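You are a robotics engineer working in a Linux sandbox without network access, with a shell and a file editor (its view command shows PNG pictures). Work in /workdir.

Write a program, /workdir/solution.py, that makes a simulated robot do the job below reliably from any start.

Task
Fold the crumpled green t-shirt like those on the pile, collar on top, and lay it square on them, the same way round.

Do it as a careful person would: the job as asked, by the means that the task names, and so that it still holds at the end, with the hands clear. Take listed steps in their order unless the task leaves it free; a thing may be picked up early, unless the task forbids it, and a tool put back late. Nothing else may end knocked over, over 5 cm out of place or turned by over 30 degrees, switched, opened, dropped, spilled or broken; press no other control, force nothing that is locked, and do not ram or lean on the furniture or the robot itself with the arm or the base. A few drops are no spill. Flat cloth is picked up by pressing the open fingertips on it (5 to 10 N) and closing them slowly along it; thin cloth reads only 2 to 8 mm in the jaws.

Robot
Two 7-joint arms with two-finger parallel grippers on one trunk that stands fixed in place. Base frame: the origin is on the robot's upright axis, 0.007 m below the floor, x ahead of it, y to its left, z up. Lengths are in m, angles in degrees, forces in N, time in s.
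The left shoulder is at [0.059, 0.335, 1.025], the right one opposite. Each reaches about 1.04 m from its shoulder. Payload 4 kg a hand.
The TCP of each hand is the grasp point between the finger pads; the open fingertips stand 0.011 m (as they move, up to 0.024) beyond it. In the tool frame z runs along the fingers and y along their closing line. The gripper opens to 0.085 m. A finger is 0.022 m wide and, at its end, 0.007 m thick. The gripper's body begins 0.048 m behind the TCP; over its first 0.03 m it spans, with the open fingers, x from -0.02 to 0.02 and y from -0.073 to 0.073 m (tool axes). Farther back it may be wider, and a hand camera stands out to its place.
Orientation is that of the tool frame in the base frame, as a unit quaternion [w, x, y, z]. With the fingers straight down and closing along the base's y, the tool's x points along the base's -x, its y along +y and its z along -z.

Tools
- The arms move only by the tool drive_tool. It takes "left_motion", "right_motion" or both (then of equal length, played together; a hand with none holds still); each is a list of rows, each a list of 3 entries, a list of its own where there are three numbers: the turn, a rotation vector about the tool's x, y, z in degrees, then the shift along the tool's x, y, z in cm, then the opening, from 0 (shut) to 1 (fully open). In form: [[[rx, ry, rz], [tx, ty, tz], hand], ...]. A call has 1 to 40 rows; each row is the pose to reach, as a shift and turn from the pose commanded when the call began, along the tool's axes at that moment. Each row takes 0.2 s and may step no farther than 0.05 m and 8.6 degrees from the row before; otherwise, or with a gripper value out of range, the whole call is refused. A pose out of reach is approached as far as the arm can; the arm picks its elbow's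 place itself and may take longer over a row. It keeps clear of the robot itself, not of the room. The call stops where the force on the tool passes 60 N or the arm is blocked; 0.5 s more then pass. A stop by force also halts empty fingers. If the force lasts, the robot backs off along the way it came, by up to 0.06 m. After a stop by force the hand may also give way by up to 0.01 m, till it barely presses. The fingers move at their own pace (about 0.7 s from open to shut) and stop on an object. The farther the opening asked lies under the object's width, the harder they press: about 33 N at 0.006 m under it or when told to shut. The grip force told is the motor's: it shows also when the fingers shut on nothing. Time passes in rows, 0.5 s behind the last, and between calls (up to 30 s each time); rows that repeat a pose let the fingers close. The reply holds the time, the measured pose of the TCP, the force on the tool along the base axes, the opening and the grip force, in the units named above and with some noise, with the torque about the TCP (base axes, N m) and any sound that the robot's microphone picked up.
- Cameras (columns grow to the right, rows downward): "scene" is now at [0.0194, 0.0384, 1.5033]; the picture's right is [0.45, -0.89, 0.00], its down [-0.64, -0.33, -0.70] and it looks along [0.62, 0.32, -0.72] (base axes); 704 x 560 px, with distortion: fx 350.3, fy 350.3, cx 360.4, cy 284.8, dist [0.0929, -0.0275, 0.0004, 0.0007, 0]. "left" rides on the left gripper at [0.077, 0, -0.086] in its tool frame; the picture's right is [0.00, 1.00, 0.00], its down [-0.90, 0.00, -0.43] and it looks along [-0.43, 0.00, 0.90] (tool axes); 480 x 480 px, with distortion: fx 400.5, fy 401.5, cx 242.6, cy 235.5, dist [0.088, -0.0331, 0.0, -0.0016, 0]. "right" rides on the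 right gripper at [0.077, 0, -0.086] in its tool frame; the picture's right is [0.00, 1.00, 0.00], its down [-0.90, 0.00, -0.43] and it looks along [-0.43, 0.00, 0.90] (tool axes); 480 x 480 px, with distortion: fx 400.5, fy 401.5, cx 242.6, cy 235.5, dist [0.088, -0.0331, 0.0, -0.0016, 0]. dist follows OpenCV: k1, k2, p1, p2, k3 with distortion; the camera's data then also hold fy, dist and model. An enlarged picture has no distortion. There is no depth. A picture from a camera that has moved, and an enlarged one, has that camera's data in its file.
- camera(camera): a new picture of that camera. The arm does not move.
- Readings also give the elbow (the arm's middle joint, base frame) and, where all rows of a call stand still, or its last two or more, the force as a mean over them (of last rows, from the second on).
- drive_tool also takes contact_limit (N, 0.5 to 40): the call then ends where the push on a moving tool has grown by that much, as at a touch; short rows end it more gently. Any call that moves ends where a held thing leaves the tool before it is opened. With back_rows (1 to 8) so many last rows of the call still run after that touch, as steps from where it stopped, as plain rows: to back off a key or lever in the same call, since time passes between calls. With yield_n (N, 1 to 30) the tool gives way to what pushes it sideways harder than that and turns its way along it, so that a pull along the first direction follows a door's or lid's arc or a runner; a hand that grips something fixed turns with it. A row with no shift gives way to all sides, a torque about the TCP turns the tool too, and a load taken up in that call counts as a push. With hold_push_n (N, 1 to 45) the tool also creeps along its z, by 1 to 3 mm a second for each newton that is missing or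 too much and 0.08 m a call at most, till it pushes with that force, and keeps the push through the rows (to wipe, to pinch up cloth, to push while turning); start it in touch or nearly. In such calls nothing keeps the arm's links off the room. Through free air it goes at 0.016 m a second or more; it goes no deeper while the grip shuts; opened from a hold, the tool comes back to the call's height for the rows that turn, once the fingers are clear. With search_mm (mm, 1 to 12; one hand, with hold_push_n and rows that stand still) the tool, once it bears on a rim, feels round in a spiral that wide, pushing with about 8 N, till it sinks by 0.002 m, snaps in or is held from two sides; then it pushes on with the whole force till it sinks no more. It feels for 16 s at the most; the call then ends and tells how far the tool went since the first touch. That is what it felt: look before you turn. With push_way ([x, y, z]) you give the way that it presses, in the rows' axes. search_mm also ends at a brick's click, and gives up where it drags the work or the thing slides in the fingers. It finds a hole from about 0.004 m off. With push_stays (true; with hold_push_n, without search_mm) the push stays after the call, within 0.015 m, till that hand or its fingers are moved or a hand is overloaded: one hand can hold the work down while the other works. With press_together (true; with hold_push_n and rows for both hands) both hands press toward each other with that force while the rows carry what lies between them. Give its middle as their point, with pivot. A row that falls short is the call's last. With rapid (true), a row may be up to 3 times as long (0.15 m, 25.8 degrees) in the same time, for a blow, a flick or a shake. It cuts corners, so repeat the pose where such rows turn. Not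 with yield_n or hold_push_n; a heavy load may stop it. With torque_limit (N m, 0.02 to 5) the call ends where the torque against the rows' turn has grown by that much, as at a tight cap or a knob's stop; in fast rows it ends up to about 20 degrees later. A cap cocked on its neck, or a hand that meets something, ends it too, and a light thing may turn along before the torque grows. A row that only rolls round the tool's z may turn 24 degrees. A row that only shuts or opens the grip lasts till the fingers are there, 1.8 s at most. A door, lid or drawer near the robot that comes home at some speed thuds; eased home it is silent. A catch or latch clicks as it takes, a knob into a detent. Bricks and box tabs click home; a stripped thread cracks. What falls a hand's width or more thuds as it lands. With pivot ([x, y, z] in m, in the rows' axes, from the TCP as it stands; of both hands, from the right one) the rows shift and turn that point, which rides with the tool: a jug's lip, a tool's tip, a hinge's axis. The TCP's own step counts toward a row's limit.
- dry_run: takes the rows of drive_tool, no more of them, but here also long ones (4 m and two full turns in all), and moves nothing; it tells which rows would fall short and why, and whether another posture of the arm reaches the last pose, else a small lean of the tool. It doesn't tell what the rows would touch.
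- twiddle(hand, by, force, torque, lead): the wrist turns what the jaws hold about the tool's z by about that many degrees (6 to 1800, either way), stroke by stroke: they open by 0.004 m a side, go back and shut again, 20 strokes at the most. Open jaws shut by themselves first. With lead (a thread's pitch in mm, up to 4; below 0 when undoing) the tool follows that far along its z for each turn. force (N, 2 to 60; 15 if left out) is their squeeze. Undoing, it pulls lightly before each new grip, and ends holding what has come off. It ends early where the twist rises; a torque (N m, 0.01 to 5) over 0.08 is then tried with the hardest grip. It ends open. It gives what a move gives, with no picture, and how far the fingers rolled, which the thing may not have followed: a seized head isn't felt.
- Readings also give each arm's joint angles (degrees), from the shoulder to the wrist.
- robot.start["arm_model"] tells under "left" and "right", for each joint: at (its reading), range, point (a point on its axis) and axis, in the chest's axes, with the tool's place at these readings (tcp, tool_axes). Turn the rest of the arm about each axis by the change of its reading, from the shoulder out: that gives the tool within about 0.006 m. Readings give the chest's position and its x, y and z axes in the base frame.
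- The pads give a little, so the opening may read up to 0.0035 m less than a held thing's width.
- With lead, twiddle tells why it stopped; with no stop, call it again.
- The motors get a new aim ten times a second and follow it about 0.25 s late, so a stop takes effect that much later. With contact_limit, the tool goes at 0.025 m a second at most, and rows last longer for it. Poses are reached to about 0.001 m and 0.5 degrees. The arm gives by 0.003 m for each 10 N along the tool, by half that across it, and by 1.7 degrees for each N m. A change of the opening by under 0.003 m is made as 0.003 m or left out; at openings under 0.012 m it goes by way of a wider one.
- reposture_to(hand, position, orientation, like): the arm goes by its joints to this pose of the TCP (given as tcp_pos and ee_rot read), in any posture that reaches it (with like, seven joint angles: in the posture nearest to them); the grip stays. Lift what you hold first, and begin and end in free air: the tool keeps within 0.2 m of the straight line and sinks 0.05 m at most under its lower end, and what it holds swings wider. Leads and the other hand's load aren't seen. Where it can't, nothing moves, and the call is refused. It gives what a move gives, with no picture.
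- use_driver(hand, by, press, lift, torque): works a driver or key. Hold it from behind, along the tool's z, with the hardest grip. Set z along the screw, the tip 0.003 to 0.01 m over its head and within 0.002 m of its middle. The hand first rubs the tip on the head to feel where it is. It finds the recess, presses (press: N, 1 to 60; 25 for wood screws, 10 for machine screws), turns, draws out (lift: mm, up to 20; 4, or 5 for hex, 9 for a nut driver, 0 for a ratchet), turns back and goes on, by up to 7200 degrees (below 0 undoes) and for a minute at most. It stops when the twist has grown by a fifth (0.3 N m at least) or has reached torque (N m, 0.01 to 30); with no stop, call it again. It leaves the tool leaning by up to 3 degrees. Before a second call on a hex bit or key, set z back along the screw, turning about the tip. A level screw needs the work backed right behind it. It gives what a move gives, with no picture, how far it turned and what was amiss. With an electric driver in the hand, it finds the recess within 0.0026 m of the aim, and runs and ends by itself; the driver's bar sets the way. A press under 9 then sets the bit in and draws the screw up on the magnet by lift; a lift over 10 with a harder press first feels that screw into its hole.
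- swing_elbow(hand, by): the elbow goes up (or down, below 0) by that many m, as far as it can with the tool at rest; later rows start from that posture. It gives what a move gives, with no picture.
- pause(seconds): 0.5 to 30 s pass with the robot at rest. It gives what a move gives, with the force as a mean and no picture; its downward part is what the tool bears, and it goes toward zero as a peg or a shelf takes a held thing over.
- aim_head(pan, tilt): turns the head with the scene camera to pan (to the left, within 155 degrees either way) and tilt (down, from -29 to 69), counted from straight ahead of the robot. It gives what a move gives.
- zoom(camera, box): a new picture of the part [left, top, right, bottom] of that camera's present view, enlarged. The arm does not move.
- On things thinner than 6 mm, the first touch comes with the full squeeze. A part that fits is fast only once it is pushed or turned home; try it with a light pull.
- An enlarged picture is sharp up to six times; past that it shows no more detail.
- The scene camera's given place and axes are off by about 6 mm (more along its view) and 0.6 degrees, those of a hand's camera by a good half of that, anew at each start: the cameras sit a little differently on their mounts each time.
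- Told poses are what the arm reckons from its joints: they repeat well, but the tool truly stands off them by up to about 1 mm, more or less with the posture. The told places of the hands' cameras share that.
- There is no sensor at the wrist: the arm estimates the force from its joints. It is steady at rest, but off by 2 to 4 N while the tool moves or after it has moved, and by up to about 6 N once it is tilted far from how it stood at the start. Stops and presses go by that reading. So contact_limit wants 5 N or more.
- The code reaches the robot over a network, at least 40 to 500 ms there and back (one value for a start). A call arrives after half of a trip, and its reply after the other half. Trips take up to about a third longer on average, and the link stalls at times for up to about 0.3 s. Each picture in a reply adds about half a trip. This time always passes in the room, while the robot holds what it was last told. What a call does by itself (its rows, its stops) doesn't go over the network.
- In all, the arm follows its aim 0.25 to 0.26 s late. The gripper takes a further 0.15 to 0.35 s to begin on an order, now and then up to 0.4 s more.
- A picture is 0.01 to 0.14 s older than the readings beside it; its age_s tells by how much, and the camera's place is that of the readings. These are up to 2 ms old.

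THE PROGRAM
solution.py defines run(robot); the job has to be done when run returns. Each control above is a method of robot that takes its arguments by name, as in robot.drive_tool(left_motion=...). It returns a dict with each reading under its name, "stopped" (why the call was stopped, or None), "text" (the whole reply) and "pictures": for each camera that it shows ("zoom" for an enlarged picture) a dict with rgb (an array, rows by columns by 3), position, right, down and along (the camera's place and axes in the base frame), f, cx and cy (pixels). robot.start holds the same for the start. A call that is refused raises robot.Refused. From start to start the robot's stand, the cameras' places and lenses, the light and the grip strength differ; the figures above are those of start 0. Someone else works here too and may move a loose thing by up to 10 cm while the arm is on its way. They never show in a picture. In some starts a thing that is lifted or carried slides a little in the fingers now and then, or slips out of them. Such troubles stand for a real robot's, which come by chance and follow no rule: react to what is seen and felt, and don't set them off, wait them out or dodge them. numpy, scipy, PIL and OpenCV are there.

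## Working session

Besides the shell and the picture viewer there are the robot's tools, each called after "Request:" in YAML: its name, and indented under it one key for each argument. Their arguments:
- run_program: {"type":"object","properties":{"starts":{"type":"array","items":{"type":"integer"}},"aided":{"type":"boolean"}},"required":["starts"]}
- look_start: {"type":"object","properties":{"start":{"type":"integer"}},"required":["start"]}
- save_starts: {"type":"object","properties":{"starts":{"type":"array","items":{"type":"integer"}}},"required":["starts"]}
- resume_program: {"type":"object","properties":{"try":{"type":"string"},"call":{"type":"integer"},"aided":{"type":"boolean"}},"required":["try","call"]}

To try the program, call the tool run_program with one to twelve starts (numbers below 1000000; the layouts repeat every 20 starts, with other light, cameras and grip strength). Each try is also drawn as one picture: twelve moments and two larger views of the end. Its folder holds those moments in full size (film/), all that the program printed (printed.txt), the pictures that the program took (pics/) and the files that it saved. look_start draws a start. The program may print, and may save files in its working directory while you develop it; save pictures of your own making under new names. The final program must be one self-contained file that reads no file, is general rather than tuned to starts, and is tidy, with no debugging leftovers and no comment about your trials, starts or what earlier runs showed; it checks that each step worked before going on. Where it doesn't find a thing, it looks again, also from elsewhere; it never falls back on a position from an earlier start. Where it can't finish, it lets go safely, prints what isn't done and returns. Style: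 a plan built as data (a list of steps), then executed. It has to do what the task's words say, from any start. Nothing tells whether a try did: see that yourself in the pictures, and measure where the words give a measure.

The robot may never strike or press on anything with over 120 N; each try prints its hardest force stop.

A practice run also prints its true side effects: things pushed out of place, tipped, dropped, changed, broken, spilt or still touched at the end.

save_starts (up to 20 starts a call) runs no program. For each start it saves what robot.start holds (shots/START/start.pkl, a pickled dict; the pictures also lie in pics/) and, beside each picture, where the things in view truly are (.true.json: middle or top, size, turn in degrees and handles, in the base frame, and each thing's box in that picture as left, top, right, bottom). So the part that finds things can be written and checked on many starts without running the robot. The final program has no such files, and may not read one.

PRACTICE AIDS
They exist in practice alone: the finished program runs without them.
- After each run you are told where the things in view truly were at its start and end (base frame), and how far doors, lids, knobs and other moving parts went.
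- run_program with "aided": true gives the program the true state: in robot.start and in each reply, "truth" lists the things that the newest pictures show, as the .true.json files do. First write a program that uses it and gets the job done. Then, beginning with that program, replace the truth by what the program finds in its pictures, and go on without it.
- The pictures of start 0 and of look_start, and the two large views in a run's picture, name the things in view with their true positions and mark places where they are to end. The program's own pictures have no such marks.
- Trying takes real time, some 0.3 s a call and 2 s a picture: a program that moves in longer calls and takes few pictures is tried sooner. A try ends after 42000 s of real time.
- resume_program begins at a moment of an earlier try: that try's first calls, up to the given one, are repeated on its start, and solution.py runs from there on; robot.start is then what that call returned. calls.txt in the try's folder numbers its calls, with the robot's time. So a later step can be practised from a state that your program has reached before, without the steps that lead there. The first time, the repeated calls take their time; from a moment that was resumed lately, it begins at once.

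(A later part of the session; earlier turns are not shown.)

```bash
cd /workdir/dev; cat p2b_shirt.py p3_arms.py
```

```text
# ---------------------------------------------------------------- the shirt's shape

# The flat shirt in its own frame: x toward the collar, 0 at the two points of the neck.
NECK, SLEEVE, CUFF, ARMPIT, HEM = np.array([[0.0, 0.054], [-0.123, 0.248], [-0.204, 0.189],
                                            [-0.197, 0.153], [-0.43, 0.157]])
MIRROR = np.array([1.0, -1.0])
HALF_PATTERN = np.array([[-0.021, 0.01], [-0.014, 0.034], NECK, [-0.022, 0.086], SLEEVE, CUFF, ARMPIT, HEM])
PATTERN = np.vstack([HALF_PATTERN, HALF_PATTERN[::-1] * MIRROR])
CHEST = Rect(np.array([-0.11, 0.0]), 0.0, np.array([0.06, 0.08]))

Match = namedtuple("Match", "frame score")


class Pattern:
    """An outline that can be looked for in what is seen, also where only a part of it lies open."""

    def __init__(self, polygon, corners):
        self.polygon = polygon
        self.loop = resample(polygon, 0.004)
        self.normals = normals(self.loop, 3)
        self.grid = Grid(Rect(np.array([-0.2, 0.0]), 0.0, np.array([0.4, 0.4])), 0.004)
        self.nearest = cKDTree(self.loop).query(self.grid.points())[1]
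        self.flanks = (cKDTree(self.loop).query(corners)[1][:, None, None]
                       + np.array([[-1], [1]]) * np.array([3, 5, 7])) % len(self.loop)

    def compare(self, points, facing, slack):
        """For points in the pattern's frame: how far outside they lie, its normal, and their agreement."""
        cell = np.clip(np.int32(self.grid.pixels(points) + 0.5), 0, self.grid.shape[0] - 1)
        index = self.nearest[cell[..., 1], cell[..., 0]]
        away, normal = points - self.loop[index], self.normals[index]
        agree = np.exp(-0.5 * (norm(away) / slack) ** 2 + 8 * (np.sum(facing * normal, -1) - 1))
        return np.sum(away * normal, -1), normal, agree

    def settle(self, points, facing, centres, angles, weights=1.0):
        """Moves trial frames till the edges that agree with the pattern lie on it."""
        for slack in (0.016, 0.012, 0.009, 0.007):
            own = turned(points - centres[:, None], -angles[:, None])
            outside, normal, agree = self.compare(own, turned(facing, -angles[:, None]), slack)
            agree = agree * weights + 1e-9
            pivot = np.sum(own * agree[..., None], 1) / agree.sum(1)[:, None]
            lever = np.sum(turned(own - pivot[:, None], 90.0) * normal, -1) / 0.1
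            slopes = np.concatenate([normal, lever[..., None]], -1)
            weighted = np.swapaxes(slopes * agree[..., None], 1, 2)
            step = np.linalg.solve(weighted @ slopes + 0.3 * np.eye(3), weighted @ outside[..., None])[..., 0]
            turn = np.degrees(step[:, 2] / 0.1)
            centres = centres + turned(pivot + step[:, :2] - turned(pivot, turn), angles)
            angles = angles + turn
        return centres, angles

    def find(self, outline):
        """The frame in which most of the outline, and of its corners, is the pattern's; the score is in m."""
        points, facing = outline[::2], normals(outline, 3)[::2]
        own, own_facing = self.loop[::2], self.normals[::2]
        differences = bearing(facing)[:, None] - bearing(own_facing)
        low, cell, size = points.mean(0) - 0.48, 0.012, 80
        centres, angles = [], np.arange(0.0, 360.0, 4.0)
        for angle in angles:
            i, j = np.nonzero(np.abs(wrap(differences - angle)) < 14)
            cells = np.clip(np.int32((points[i] - turned(own[j], angle) - low) / cell + 0.5), 0, size - 1)
            votes = np.bincount(cells @ [size, 1], minlength=size * size).reshape(size, size)
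            votes = cv2.GaussianBlur(np.float32(votes), (3, 3), 0.7)
            peaks = votes * (votes >= cv2.dilate(votes, np.ones((5, 5))))
            centres += [low + cell * np.array(divmod(k, size)) for k in np.argpartition(-peaks.ravel(), 3)[:3]]
        centres, angles = self.settle(points, facing, np.array(centres), np.repeat(angles, 3))
        outside, _, agree = self.compare(turned(points - centres[:, None], -angles[:, None]),
                                         turned(facing, -angles[:, None]), 0.007)
        flanks = centres[:, None, None, None] + turned(self.loop[self.flanks], angles[:, None, None, None])
        gaps, index = cKDTree(outline).query(flanks)
        alike = np.sum(normals(outline, 3)[index] * turned(self.normals[self.flanks], angles[:, None, None, None]), -1)
        corners = np.exp(-0.5 * (gaps / 0.009) ** 2 + 6 * (alike - 1)).mean(-1).min(-1).sum(-1)
        scores = 0.008 * (agree.sum(1) - np.clip((outside - 0.012) / 0.05, 0, 1).sum(1)) + 0.1 * corners
        best = np.argmax(scores)
        return Match(Rect(centres[best], wrap(angles[best]), None), scores[best])

    def near(self, outline, frame, spot, reach=0.08):
        """The frame that fits the outline best around one spot of the pattern."""
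        weights = np.exp(-0.5 * (norm(frame.local(outline) - spot) / reach) ** 2)
        centres, angles = self.settle(outline, normals(outline, 3), frame.centre[None], np.array([frame.angle]), weights)
        return Rect(centres[0], angles[0], None)


def both_sides(*points):
    return np.array([point * flip for point in points for flip in (1.0, MIRROR)])


SHIRT = Pattern(PATTERN, both_sides(NECK, SLEEVE, CUFF, ARMPIT, HEM))

# ---------------------------------------------------------------- arms

ARM_AXIS = {"left": np.array([0.06, 0.33]), "right": np.array([0.06, -0.33])}
SHOULDER_Z = 1.025
UPPER_ARM, FOREARM, WRIST_TO_TIP = 0.4208, 0.3143, 0.3335
TIP_BEYOND_TCP = 0.024
FULL_GAP = 0.085
WRIST_NEAR, WRIST_FAR, WRIST_BEND, WRIST_ROLL = 0.29, 0.718, 108.0, 140.0
OUT_OF_REACH = 500.0

# tip: the end of the shut fingers. heading: where the camera's side points. lean: the way and
# the angle by which the fingers point off the vertical. gap: the opening in m.
Pose = namedtuple("Pose", "tip heading lean gap")


def finger_axis(lean):
    angle = np.radians(norm(lean))
    return at(unit(lean) * np.sin(angle)[..., None], -np.cos(angle))


def tool_turn(pose):
    return (Rotation.from_rotvec([pose.lean[1], -pose.lean[0], 0.0], degrees=True)
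            * Rotation.from_euler("xz", [180.0, pose.heading], degrees=True))


def azimuth(hand, xy):
    """The direction of the arm's plane when its hand is over xy."""
    return bearing(np.asarray(xy)[..., :2] - ARM_AXIS[hand])


def arm_shape(hand, tip, lean):
    """Elbow and wrist with the elbow up, the wrist's distance from the shoulder and its bend."""
    axis = finger_axis(lean)
    wrist = tip - WRIST_TO_TIP * axis
    shoulder = at(ARM_AXIS[hand], SHOULDER_Z)
    out = wrist - shoulder
    span = norm(out)
    rise = np.arccos(np.clip((UPPER_ARM ** 2 + span ** 2 - FOREARM ** 2) / (2 * UPPER_ARM * span), -1, 1))
    slope = np.arctan2(out[..., 2], norm(out[..., :2])) + rise
    elbow = shoulder + UPPER_ARM * at(unit(out[..., :2]) * np.cos(slope)[..., None], np.sin(slope))
    bend = np.degrees(np.arccos(np.clip(np.sum(unit(wrist - elbow) * axis, -1), -1, 1)))
    return elbow, wrist, span, bend


def strain(hand, tip, lean, far=WRIST_FAR):
    """By how many m a pose lies outside what the arm does with ease."""
    _, _, span, bend = arm_shape(hand, tip, lean)
    return (np.maximum(span - far, 0) + np.maximum(WRIST_NEAR - span, 0)
            + 0.004 * np.maximum(bend - WRIST_BEND, 0))


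def within_reach(hand, pose, far=WRIST_FAR):
    """The pose with the least added lean that lets the arm reach it."""
    if strain(hand, pose.tip, pose.lean, far) == 0:
        return pose
    extra = np.arange(-60.0, 105.0, 0.5)
    leans = pose.lean + extra[:, None] * toward(azimuth(hand, pose.tip))
    return pose._replace(lean=leans[np.argmin(strain(hand, pose.tip, leans, far) + 3e-4 * np.abs(extra))])


@lru_cache(maxsize=None)
def least_leans(z, most):
    """By distance in cm and by the lean's angle to the arm's plane in 5 degree steps: the least lean that reaches."""
    radii, leans = np.arange(0.0, 1.2, 0.01)[:, None], np.arange(0.0, most + 1, 3.0)
    tips = at(ARM_AXIS["left"] + radii[..., None, None] * toward(0.0), z)
    fine = strain("left", tips, leans[:, None] * toward(np.arange(0.0, 91, 5))[:, None]) == 0
    return np.where(fine.any(-1) & (radii > 0.3), leans[fine.argmax(-1)], OUT_OF_REACH)


def lean_needed(hand, xy, z, off=0.0, most=96):
    """The lean that reaching over xy at height z takes, if it is `off` degrees out of the arm's plane."""
    radius = np.minimum(np.int32(norm(np.asarray(xy)[..., :2] - ARM_AXIS[hand]) * 100 + 1), 119)
    return least_leans(round(float(z), 2), most)[radius, np.int32(off / 5 + 0.5)]


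# Balls (x, y, z from the tip in the tool's axes, and radius) that cover gripper, cameras and wrist.
HAND_BALLS = np.array([[0, 0, -0.015, 0.02], [0, 0, -0.05, 0.03], [0, 0.025, -0.09, 0.035],
                       [0, -0.025, -0.09, 0.035], [0, 0, -0.14, 0.045], [0.077, 0, -0.115, 0.025],
                       [-0.05, 0, -0.13, 0.03], [0.055, 0.02, -0.185, 0.035], [0.055, -0.02, -0.185, 0.035],
                       [0, 0, -0.2, 0.042], [0, 0, -0.26, 0.045], [0, 0, -0.33, 0.06]])


def body_balls(hand, pose):
    elbow, wrist, _, _ = arm_shape(hand, pose.tip, pose.lean)
    links = np.vstack([np.linspace(at(ARM_AXIS[hand], SHOULDER_Z), elbow, 6), np.linspace(elbow, wrist, 6)])
    return (np.vstack([pose.tip + tool_turn(pose).apply(HAND_BALLS[:, :3]), links]),
            np.r_[HAND_BALLS[:, 3], np.full(len(links), 0.065)])


def clearance(poses):
    """The free space between the two arms."""
    (a, ra), (b, rb) = (body_balls(hand, poses[hand]) for hand in HANDS)
    return float(np.min(norm(a[:, None] - b) - ra[:, None] - rb))


def outward(xy):
    """The direction halfway between those of the two arms."""
    return (azimuth("left", xy) + azimuth("right", xy)) / 2


def kept_apart(poses):
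    """Both poses in reach, with the wrists leaned away from each other as far as the arms need."""
    poses = {hand: within_reach(hand, pose) for hand, pose in poses.items()}
    for _ in range(7):
        if not -0.08 < clearance(poses) < 0.028:
            break
        poses = max(({**poses, hand: within_reach(hand, pose._replace(lean=pose.lean + step))}
                     for hand, pose in poses.items()
                     for step in 8 * toward(bearing(poses[OTHER[hand]].tip - pose.tip) + np.array([-60, 0, 60]))),
                    key=clearance)
    return poses


def between(hand, start, end, share, swing):
    """A pose on the way from one to another: straight, or swung round the arm's upright axis."""
    tip = start.tip + share * (end.tip - start.tip)
    if swing:
        a, b = start.tip[:2] - ARM_AXIS[hand], end.tip[:2] - ARM_AXIS[hand]
        angle, radius = bearing(a) + share * (bearing(b) - bearing(a)), norm(a) + share * (norm(b) - norm(a))
        tip = at(ARM_AXIS[hand] + radius * toward(angle), tip[2])
    first, last = (azimuth(hand, p.tip) + wrap(p.heading - azimuth(hand, p.tip)) for p in (start, end))
    lean = sum(weight * turned(p.lean, azimuth(hand, tip) - azimuth(hand, p.tip))
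               for weight, p in ((1 - share, start), (share, end)))
    return Pose(tip, first + share * (last - first), lean, end.gap)


def shifted(pose, by, **changes):
    return pose._replace(tip=pose.tip + by, **changes)


class Arms:
    """Moves the hands through poses given in the base frame."""

    def __init__(self, robot):
        self.robot = robot
        self.state = robot.start
        self.pose = {hand: self.measured(hand, FULL_GAP) for hand in HANDS}

    def call(self, control, **arguments):
        reply = getattr(self.robot, control)(**arguments)
        if "left_tcp_pos" in reply:
            self.state = reply
        return reply

    def tool(self, hand):
        w, x, y, z = self.state[hand + "_ee_rot"]
        return np.array(self.state[hand + "_tcp_pos"], float), Rotation.from_quat([x, y, z, w])

    def measured(self, hand, gap):
        tcp, turn = self.tool(hand)
        axis = turn.apply(UP)
        lean = unit(axis[:2]) * np.degrees(np.arccos(np.clip(-axis[2], -1, 1)))
        upright = Rotation.from_rotvec([lean[1], -lean[0], 0.0], degrees=True).inv() * turn
        return Pose(tcp + TIP_BEYOND_TCP * axis, float(bearing(upright.apply([1.0, 0, 0]))), lean, gap)

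    def locate(self, *hands):
        """Takes the measured place of the fingertips as the one that later moves start from."""
        for hand in hands:
            self.pose[hand] = self.pose[hand]._replace(tip=self.measured(hand, 0.0).tip)

    def width(self, hand):
        return self.state[hand + "_width"]

    def force(self, hand):
        return np.array(self.state[hand + "_wrist_force"], float)

    def rows(self, legs, speed, swing, far):
        """Poses 0.2 s apart along legs, each leg a dict of the poses that it ends in."""
        hands = [hand for hand in HANDS if any(hand in leg for leg in legs)]
        now, rows = {hand: self.pose[hand] for hand in hands}, []
        for leg in legs:
            goal = {hand: leg.get(hand, now[hand]) for hand in hands}
            pace = leg.get("speed", speed)

            def on_way(share):
                return {hand: within_reach(hand, between(hand, now[hand], goal[hand], share, swing), far)
                        for hand in hands}

            shares = np.linspace(0, 1, 13)
            marks = [on_way(share) for share in shares]
            effort = np.zeros(len(shares) - 1) + 1e-6
            for hand in hands:
                turns = Rotation.concatenate([tool_turn(mark[hand]) for mark in marks])
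                angles = np.degrees((turns[:-1].inv() * turns[1:]).magnitude())
                steps = norm(np.diff([mark[hand].tip for mark in marks], axis=0))
                effort = np.maximum.reduce([effort, steps / (0.2 * pace), angles / max(6.5, 28 * pace)])
            run = np.r_[0, np.cumsum(effort)]
            count = max(int(np.ceil(run[-1])), leg.get("rows", 1))
            rows += [on_way(share) for share in np.interp(np.linspace(0, run[-1], count + 1)[1:], run, shares)]
            now = goal
        return rows

    def least_clearance(self, rows):
        return min(clearance({**self.pose, **row}) for row in rows[::-2])

    def move(self, *legs, speed=0.22, swing=False, far=WRIST_FAR, **options):
        """Runs the legs; tells whether a touch that was asked for ended them."""
        rows = self.rows(legs, speed, swing, far)
        if self.least_clearance(rows) < min(0.005, clearance(self.pose) - 0.005):
            raise Setback("the arms would be in each other's way")
        for first in range(0, len(rows), 40):
            part, motions, rapid = rows[first:first + 40], {}, False
            for hand in part[0]:
                poses = [self.pose[hand]] + [row[hand] for row in part]
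                turns = Rotation.concatenate([tool_turn(pose) for pose in poses])
                places = [pose.tip for pose in poses] - TIP_BEYOND_TCP * turns.apply(UP)
                tcp, turn = places[0], turns[0]
                rapid |= bool(norm(np.diff(places, axis=0)).max() > 0.0495
                              or np.degrees((turns[:-1].inv() * turns[1:]).magnitude()).max() > 8.4)
                motions[hand + "_motion"] = [
                    [spin.tolist(), shift.tolist(), float(row[hand].gap / FULL_GAP)] for spin, shift, row in
                    zip((turn.inv() * turns[1:]).as_rotvec(degrees=True), 100 * turn.inv().apply(places[1:] - tcp), part)]
            stopped = self.call("drive_tool", **motions, **options, **({"rapid": True} if rapid else {}))["stopped"]
            for hand, pose in part[-1].items():
                reached = self.measured(hand, pose.gap)
                astray = np.degrees((tool_turn(pose).inv() * tool_turn(reached)).magnitude())
                short = (norm(reached.tip - pose.tip) > 0.012 or astray > 4) and norm(self.force(hand)) < 8
                self.pose[hand] = reached if stopped or short else pose
            if stopped and "contact_limit" not in options:
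                raise Setback("a move was stopped: " + stopped)
            if stopped:
                return True
        return False

    def park_pose(self, hand):
        tip = at(ARM_AXIS[hand] + 0.4 * toward(62.0 * SIDE[hand]), 1.03)
        return Pose(tip, float(azimuth(hand, tip)), np.zeros(2), 0.05)

    def straighten(self, hand):
        """Parks an arm with the elbow up and the wrist in the middle of its range."""
        pose = self.park_pose(hand)
        x, y, z, w = (float(v) for v in tool_turn(pose).as_quat())
        self.call("reposture_to", hand=hand, position=(pose.tip + TIP_BEYOND_TCP * UP).tolist(),
                  orientation=[w, x, y, z], like=[-SIDE[hand] * pose.heading, 13, 0, 90, 0, 77, 0])
        self.pose[hand] = self.measured(hand, self.pose[hand].gap)
```

```bash
cd /workdir/dev; cat p4_cell.py
```

```text
# ---------------------------------------------------------------- the workplace and basic skills

FREE, CARRY, DRAPE, GENTLE = 0.5, 0.24, 0.17, 0.1
USUAL_TABLE_HEIGHT = 0.75
PINCH_GAP, PRESS = 0.04, 6.5
STEEPEST = 51
SQUARELY, ROUGHLY, ANY_WAY = 24, 72, 90

Sight = namedtuple("Sight", "view grid image mask outline")
Grip = namedtuple("Grip", "cost order poses")
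# A way of laying cloth down, in a frame of its own. way: the two held points at each stage, with their heights.
# cover: where the cloth ends. grips: pairs of spots to be pinched next. wish: a cost for the frame's place and turn.
# tilt: how far the fingers lean toward the cloth at the end.
Lay = namedtuple("Lay", "way cover grips wish speed tilt", defaults=((), lambda middle, turn: 0.0, DRAPE, 0.0))


def tip_shortening(gap):
    """How much less far open fingers reach than shut ones."""
    return 0.0572 * (1 - np.sqrt(1 - (max(gap / 2 - 0.005, 0) / 0.0572) ** 2))


def corner_drop(pose):
    """How far the lowest corner of leaning fingers lies under the middle of their end."""
    return 0.011 * np.sin(np.radians(norm(pose.lean)))


def skew_cost(pairs):
    """How awkward it is for the arms that one hand stands behind the other."""
    line = pairs[..., 0, :] - pairs[..., 1, :]
    skew = wrap(bearing(line) - outward(pairs.mean(-2)) - 90, 180.0)
    return (0.002 * skew ** 2 + 0.7 * np.maximum(np.abs(skew) - 55, 0)) * 0.35 / norm(line)


class Bench:
    """The table with the pile on it, and what the hands can do there."""

    def __init__(self, robot):
        self.arms = Arms(robot)
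        self.fix = np.zeros(6)
        self.sightings = []
        self.z = USUAL_TABLE_HEIGHT
        self.wide = self.table = self.pile = self.pile_top = None

    # -- looking

    def zoom(self, points, margin=6):
        uv = View(self.wide, self.fix).pixels(points)
        size = self.wide["rgb"].shape[1::-1]
        box = np.r_[np.maximum(uv.min(0) - margin, 0), np.minimum(uv.max(0) + margin, size)]
        return self.arms.call("zoom", camera="scene", box=[int(v) for v in box])["pictures"]["zoom"]

    def pile_shadow(self, view):
        """The part of the table that the pile hides."""
        rim = self.pile._replace(half=self.pile.half + 0.012).corners()
        return cv2.convexHull(np.float32(np.vstack([rim, view.relevel(rim, self.pile_top, self.z)])))[:, 0]

    def look(self, around=None):
        """The shirt on the table, seen closely where it is expected and else on the whole table."""
        whole = self.table._replace(half=self.table.half + 0.03)
        areas = [whole]
        if around is not None:
            spots = self.table.local(around)
            low, high = spots.min(0) - 0.06, spots.max(0) + 0.06
            areas.insert(0, Rect(self.table.world((low + high) / 2), self.table.angle, (high - low) / 2))
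        for area in areas:
            view, grid = View(self.zoom(at(area.corners(), self.z)), self.fix), Grid(area, 0.0015)
            image = view.from_above(grid, self.z + 0.004)
            found = patches(green_mask(image) & ~grid.filled(self.pile_shadow(view)), 0.01 / grid.cell ** 2)
            if found and (area is whole or found[0][2:-2, 2:-2].sum() == found[0].sum()):
                DUMP("look", (view.picture, self.fix, tuple(area), self.z, dict(TRUTH)))
                return Sight(view, grid, image, found[0], grid.outline(found[0]))
        raise Setback("the shirt is not to be seen on the table")

    # -- getting to know the place

    def green_things(self):
        self.wide = self.arms.call("camera", camera="scene")["pictures"]["scene"]
        grid = Grid(Rect(np.array([0.7, 0.0]), 0.0, np.array([0.6, 1.1])), 0.004)
        image = View(self.wide).from_above(grid, self.z + 0.02)
        masks = patches(ndimage.binary_fill_holes(green_mask(image)), 0.015 / grid.cell ** 2)[:2]
        loops = [grid.outline(mask) for mask in masks]
        return sorted(loops, key=lambda loop: signed_area(loop) / np.prod(bounding_rect(loop).half))

    def survey(self):
        """Finds heap, pile and table, feels their heights and trues the camera on the fingertips."""
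        for hand in HANDS:
            self.arms.straighten(hand)
        for pan in (None, 0, 35, -35):
            if pan is not None:
                self.arms.call("aim_head", pan=pan, tilt=45)
            things = self.green_things()
            if len(things) == 2:
                break
        else:
            raise GiveUp("the crumpled shirt and the pile were not both found")
        heap, pile = (loop.mean(0) for loop in things)
        self.table = find_table(View(self.wide), self.z, heap)
        spots = Grid(self.table, 0.02).points().reshape(-1, 2)
        spots = spots[(self.table.depth(spots) > 0.07) & (cKDTree(np.vstack(things)).query(spots)[0] > 0.09)]
        poses = {}
        for hand in HANDS:
            wish = heap + (0.1 + 0.25 * SIDE[hand] * np.sign((heap - pile)[1])) * unit(heap - pile)
            cost = lean_needed(hand, spots, self.z) + 60 * norm(spots - wish) + 30 * norm(spots)
            poses[hand] = self.easy_pose(hand, spots[np.argmin(cost)], self.z + 0.04, gap=0.0)
        self.arms.move({hand: shifted(pose, 0.12 * UP) for hand, pose in poses.items()}, poses, speed=FREE, swing=True)
        self.z = float(np.mean([self.feel_height(hand) for hand in HANDS]))
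        hand = min(HANDS, key=lambda h: norm(pile - ARM_AXIS[h]))
        self.park(OTHER[hand])
        spot = View(self.wide).relevel(pile, USUAL_TABLE_HEIGHT, self.z) + 0.03 * unit(ARM_AXIS[hand] - pile)
        self.go({hand: self.easy_pose(hand, spot, self.z + 0.09, gap=0.0)})
        self.pile_top = self.feel_height(hand)
        self.park()
        if not self.sightings:
            raise GiveUp("the fingertips could not be seen to true the camera")
        self.fix = camera_fix(self.sightings)
        self.table = find_table(View(self.wide, self.fix), self.z, heap)
        self.find_pile(pile)

    def feel_height(self, hand):
        arms = self.arms
        if not arms.move({hand: shifted(arms.pose[hand], -0.16 * UP)}, speed=0.025, contact_limit=6):
            raise GiveUp("no surface was felt under the fingers")
        touch = arms.pose[hand]
        arms.move({hand: shifted(touch, 0.02 * UP)}, {"rows": 2})
        now = arms.measured(hand, 0.0)
        picture = self.zoom(now.tip[None], 45)
        pixel = find_fingertip(View(picture), now.tip, tool_turn(now))
        if pixel is not None:
            self.sightings.append((picture, now.tip, pixel))
        return touch.tip[2] - corner_drop(touch)

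    def find_pile(self, near):
        grid = Grid(Rect(near, self.table.angle, np.array([0.26, 0.26])), 0.0015)
        view = View(self.zoom(at(near + 0.26 * toward(np.arange(0.0, 360, 30)), self.pile_top)), self.fix)
        found = patches(green_mask(view.from_above(grid, self.pile_top)), 0.02 / grid.cell ** 2)
        if not found:
            raise GiveUp("the pile is not to be seen")
        mask = min(found, key=lambda m: norm(grid.points()[m].mean(0) - near))
        self.pile = fit_stack(view, grid, mask, self.z, self.pile_top)

    # -- moving

    def easy_pose(self, hand, xy, z, gap=PINCH_GAP):
        return within_reach(hand, Pose(at(xy, z), float(azimuth(hand, xy)), np.zeros(2), gap))

    def raised(self, pose, height=0.1):
        return shifted(pose, max(self.z + height - pose.tip[2], 0.0) * UP)

    def go(self, poses):
        """Takes empty hands to poses, over everything on the table; one after the other where they would meet."""
        def above(own):
            own = {hand: self.raised(own[hand]) for hand in poses}
            return kept_apart(own) if len(own) == 2 else own

        up, over, down = above(self.arms.pose), above(poses), {**poses, "speed": CARRY}
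        ways = [[over]] + [[{hand: over[hand]} for hand in order if hand in over] for order in (HANDS, HANDS[::-1])]
        for way in ways:
            if self.arms.least_clearance(self.arms.rows([up, *way, down], FREE, True, WRIST_FAR)) > 0.008:
                break
        self.arms.move(up, *way, down, speed=FREE, swing=True)

    def park(self, *hands):
        away = {hand: self.arms.park_pose(hand) for hand in hands or HANDS}
        away = {hand: pose for hand, pose in away.items() if norm(pose.tip - self.arms.pose[hand].tip) > 0.03}
        if away:
            self.go(away)

    def room(self, xy):
        """How far points lie from the table's edge and from the pile."""
        return np.minimum(self.table.depth(xy), -self.pile.depth(xy))

    # -- planning

    def pinch_poses(self, hand, spot, line, play, gap, z=None):
        """Poses that put both fingertips on a spot, easiest first; they shut across `line`, give or take `play` degrees."""
        arm = float(azimuth(hand, spot))
        if play == ANY_WAY:
            rolls = [(roll, 0.0) for roll in (0.0, -35.0, 35.0, -70.0, 70.0)]
        else:
            rolls = [(wrap(line - arm + back + askew), askew) for back in (0, 180) for askew in range(-play, play + 1, 12)]
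        tip, leans, found = at(spot, self.z if z is None else z), np.arange(-27.0, STEEPEST + 1, 3.0), []
        for roll, askew in rolls:
            fine = leans[(strain(hand, tip, leans[:, None] * toward(arm + roll)) == 0) & (abs(roll) < WRIST_ROLL)]
            least = min(fine, key=abs, default=0.0)
            found += [(abs(lean) + 0.1 * abs(roll) + 1.3 * abs(askew), Pose(tip, arm + roll, lean * toward(arm + roll), gap))
                      for lean in fine[(fine - least) % 9 == 0]]
        return sorted(found, key=lambda option: option[0])[:14]

    def pair_grips(self, spots, play, gap=PINCH_GAP):
        """For each way of sharing two spots between the hands, the easiest grip with the arms apart."""
        line = float(bearing(spots[1] - spots[0]))
        grips = []
        for order in (HANDS, HANDS[::-1]):
            options = [self.pinch_poses(hand, spot, line, play, gap) for hand, spot in zip(order, spots)]
            if not all(options):
                continue
            balls = [[body_balls(hand, pose) for _, pose in own] for hand, own in zip(order, options)]
            (a, b), radii = (np.array([ball[0] for ball in own]) for own in balls), balls[0][0][1]
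            space = (norm(a[:, None, :, None] - b[:, None]) - radii[:, None] - radii).min((2, 3))
            costs = np.add.outer(*([cost for cost, _ in own] for own in options)) + 600 * np.maximum(0.04 - space, 0)
            i, j = np.unravel_index(np.argmin(costs + OUT_OF_REACH * (space < 0.015)), costs.shape)
            if space[i, j] >= 0.015:
                grips.append(Grip(costs[i, j], order, dict(zip(order, (options[0][i][1], options[1][j][1])))))
        return sorted(grips, key=lambda grip: grip.cost)

    def lay_costs(self, grip, lay, places, turns):
        """How awkward a lay is at each place and turn."""
        def put(points):
            return places[:, None, None] + turned(points[..., :2] - lay.way[-1, :, :2].mean(0), turns[:, None])

        swing = wrap(turns + bearing(np.subtract(*lay.way[0])) - bearing(np.subtract(*(grip.poses[h].tip for h in grip.order))))
        cover = put(lay.cover)
        room = self.room(cover).min(-1)
        cost = 0.06 * np.abs(swing) + 400 * np.maximum(0.05 - room, 0) + 8000 * np.maximum(0.015 - room, 0)
        for k, hand in enumerate(grip.order):
            way = put(lay.way[:, k])
            for i, height in enumerate(lay.way[:, k, 2]):
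                low = height < 0.05
                cost = cost + (0.7 if low else 0.25) * lean_needed(hand, way[:, :, i], self.z + height, most=STEEPEST if low else 96)
            roll = grip.poses[hand].heading + swing[:, None] - azimuth(hand, way)
            cost = cost + 3 * np.maximum(np.abs(roll).max(-1) - WRIST_ROLL + 20, 0)
            cost = cost + 300 * np.maximum(0.42 - norm(way - ARM_AXIS[hand]).min(-1), 0)
        for choices in lay.grips:
            cost = cost + np.min([self.grip_costs(put(spots), play) for spots, play in choices], 0)
        return cost + skew_cost(put(lay.way[0])) + skew_cost(put(lay.way[-1])) + lay.wish(cover.mean(2), turns)

    def grip_costs(self, pairs, play):
        """Roughly how awkward pairs of spots are to pinch."""
        first, second = pairs[..., 0, :], pairs[..., 1, :]
        line = bearing(first - second)
        left = np.where(wrap(line - outward(pairs.mean(-2)))[..., None] > 0, first, second)
        cost = skew_cost(pairs)
        for hand, spot in zip(HANDS, (left, first + second - left)):
            off = np.abs(wrap(line - azimuth(hand, spot), 180.0)) * (play != ANY_WAY)
            spot = spot + 0.025 * unit(spot - ARM_AXIS[hand])
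            cost = cost + np.min([lean_needed(hand, spot, self.z, np.maximum(off - askew, 0), STEEPEST) + 1.3 * askew
                                  for askew in range(0, play, 18)], 0)
        return cost

    def lay_legs(self, grip, way, lay):
        """The legs along a lay's way, placed in the base frame."""
        swing = wrap(bearing(way[0, 0] - way[0, 1]) - bearing(np.subtract(*(grip.poses[hand].tip for hand in grip.order))))
        tilt = lay.tilt * unit((way[-2] - way[-1]).mean(0)[:2])
        return [{**kept_apart({hand: Pose(tip, grip.poses[hand].heading + swing, tilt * (stage >= len(way) - 2), 0.0)
                               for hand, tip in zip(grip.order, tips)}), "speed": lay.speed}
                for stage, tips in enumerate(way)]

    def lift_legs(self, grip, rise, goal):
        """From a grip up by `rise` and over to a pair of points, with the hands turning as one."""
        start = np.array([grip.poses[hand].tip for hand in grip.order])
        swing = wrap(bearing(goal[0] - goal[1]) - bearing(start[0] - start[1]))

        def leg(tips, share, **extras):
            poses = {hand: Pose(tip, grip.poses[hand].heading + share * swing,
                                (1 - share) * turned(grip.poses[hand].lean, share * swing), 0.0)
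                     for hand, tip in zip(grip.order, tips)}
            return {**kept_apart(poses), **extras}

        while norm(rise[:2]) > 0.01 and max(lean_needed(hand, tip + rise, tip[2] + rise[2]) for hand, tip in zip(grip.order, start)) > 70:
            rise = rise * [0.6, 0.6, 1.0]
        legs = [leg(start + 0.15 * rise, 0.0, speed=GENTLE), leg(start + rise, 0.0)]
        for share, speed in ((0.25, CARRY), (0.5, CARRY), (0.7, CARRY), (0.88, DRAPE), (1.0, 0.06)):
            middle = (1 - share) * (start.mean(0) + rise) + share * goal.mean(0)
            half = ((1 - share) * norm(start[0] - start[1]) + share * norm(goal[0] - goal[1])) / 2
            arm = at(half * toward(bearing(start[0] - start[1]) + share * swing), 0.0)
            legs.append(leg(np.array([middle + arm, middle - arm]), share, speed=speed))
        return legs + [leg(goal, 1.0, rows=2)]

    def can_run(self, legs):
        for poses in legs[::-1]:
            if clearance(poses) < 0.013:
                return False
            for hand in HANDS:
                centres, radii = body_balls(hand, poses[hand])
                if strain(hand, poses[hand].tip, poses[hand].lean) > 0.002 or (centres[2:, 2] - radii[2:]).min() < self.z + 0.004:
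                    return False
        return True

    def plan_carry(self, grips, rise, lays):
        """The grip, the legs and the lay's frame that do one of the lays with most ease."""
        places = Grid(self.table, 0.025).points().reshape(-1, 2)
        places = places[(self.room(places) > 0.02) & (np.maximum(*(norm(places - axis) for axis in ARM_AXIS.values())) < 1.2)]
        skews, trials = np.arange(-80.0, 105.0, 8.0), []
        for grip in grips:
            for lay in lays:
                turns = skews + 90.0 * SIDE[grip.order[0]] - bearing(np.subtract(*lay.way[0]))
                trials.append((grip, lay, turns, grip.cost + self.lay_costs(grip, lay, places, turns)))
        for _ in range(60 if trials else 0):
            grip, lay, turns, costs = min(trials, key=lambda trial: trial[3].min())
            i, j = np.unravel_index(np.argmin(costs), costs.shape)
            frame = Rect(places[i] - turned(lay.way[-1, :, :2].mean(0), turns[j]), turns[j], None)
            way = at(frame.world(lay.way[..., :2]), self.z + lay.way[..., 2])
            legs = self.lift_legs(grip, rise, way[0]) + self.lay_legs(grip, way, lay)[1:]
            if (self.room(frame.world(lay.cover)).min() > 0 and self.can_run(legs)
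                    and all(any(self.pair_grips(frame.world(spots), play) for spots, play in choices) for choices in lay.grips)):
                LOG("plan", _, "cost %.0f" % costs[i, j], "skew", skews[j], grip.order, "grip %.0f" % grip.cost)
                return grip, legs, frame, lay
            if _ < 2: LOG("rejected cost %.0f" % costs[i, j], skews[j], "room %.3f" % self.room(frame.world(lay.cover)).min(), np.array([clearance(p) for p in legs]), max(strain(hand, poses[hand].tip, poses[hand].lean) for poses in legs for hand in HANDS))
            costs[norm(places - places[i]) < 0.07, j] += OUT_OF_REACH
            costs[:, max(j - 1, 0):j + 2] += 4
        raise Setback("the hands cannot do that where the shirt lies")

    # -- handling cloth

    def pinch(self, poses, inside, thickness=0.003):
        """Presses the open fingertips on the cloth and shuts them along it; after a miss, nearer to `inside`."""
        arms = self.arms
        for attempt in range(3):
            level = {hand: shifted(pose, corner_drop(pose) * UP + tip_shortening(pose.gap) * finger_axis(pose.lean))
                     for hand, pose in poses.items()}
            hover = {hand: shifted(pose, (0.015 + 2 * thickness) * UP) for hand, pose in level.items()}
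            if attempt:
                arms.move({**{hand: arms.pose[hand]._replace(gap=pose.gap) for hand, pose in poses.items()}}, hover, speed=GENTLE)
            else:
                self.go(hover)
            arms.locate(*poses)
            touch = {hand: shifted(pose, (thickness - 0.001) * UP) for hand, pose in level.items()}
            arms.move(touch, speed=0.04)
            arms.move({**touch, "rows": 2}, {hand: pose._replace(gap=0.0) for hand, pose in touch.items()}, hold_push_n=PRESS)
            arms.locate(*poses)
            if max(arms.width(hand) for hand in poses) > 0.02:
                arms.move({hand: arms.pose[hand]._replace(gap=0.0) for hand in poses})
            poses = {hand: shifted(pose, at(0.01 * unit(inside - pose.tip[:2]), 0.0))
                     for hand, pose in poses.items() if arms.width(hand) < 0.0016}
            if not poses:
                return
        raise Setback("the fingers shut on nothing")

    def let_go(self, *hands, away=np.zeros(2)):
        arms = self.arms
        opened = {hand: shifted(arms.pose[hand], 0.001 * UP, gap=0.025) for hand in hands}
        arms.move({**opened, "rows": 3}, {**{hand: shifted(pose, at(0.3 * away, 0.002)) for hand, pose in opened.items()}, "rows": 2},
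                  {hand: shifted(pose, at(away, 0.03)) for hand, pose in opened.items()}, speed=GENTLE)

    def put_down(self, legs):
        self.arms.move(*legs)
        self.let_go(*HANDS, away=0.035 * unit(sum(legs[-1][hand].tip[:2] - legs[-2][hand].tip[:2] for hand in HANDS)))
        self.park()

    def carry(self, sight, plan, thickness=0.003):
        """Pinches the shirt with both hands, lays it out anew and looks at it; gives the lay's frame too."""
        grip, legs, frame, lay = plan
        self.pinch({hand: pose for hand, pose in grip.poses.items() if pose.gap > 0}, sight.outline.mean(0), thickness)
        self.arms.move(*legs[:8])
        SAVE("air", View(self.zoom(np.array([self.arms.pose[h].tip + d * UP for h in HANDS for d in (0.06, self.z - 0.03 - self.arms.pose[h].tip[2])]), 40)).rgb)
        self.put_down(legs[8:])
        return self.look(frame.world(lay.cover)), frame
```

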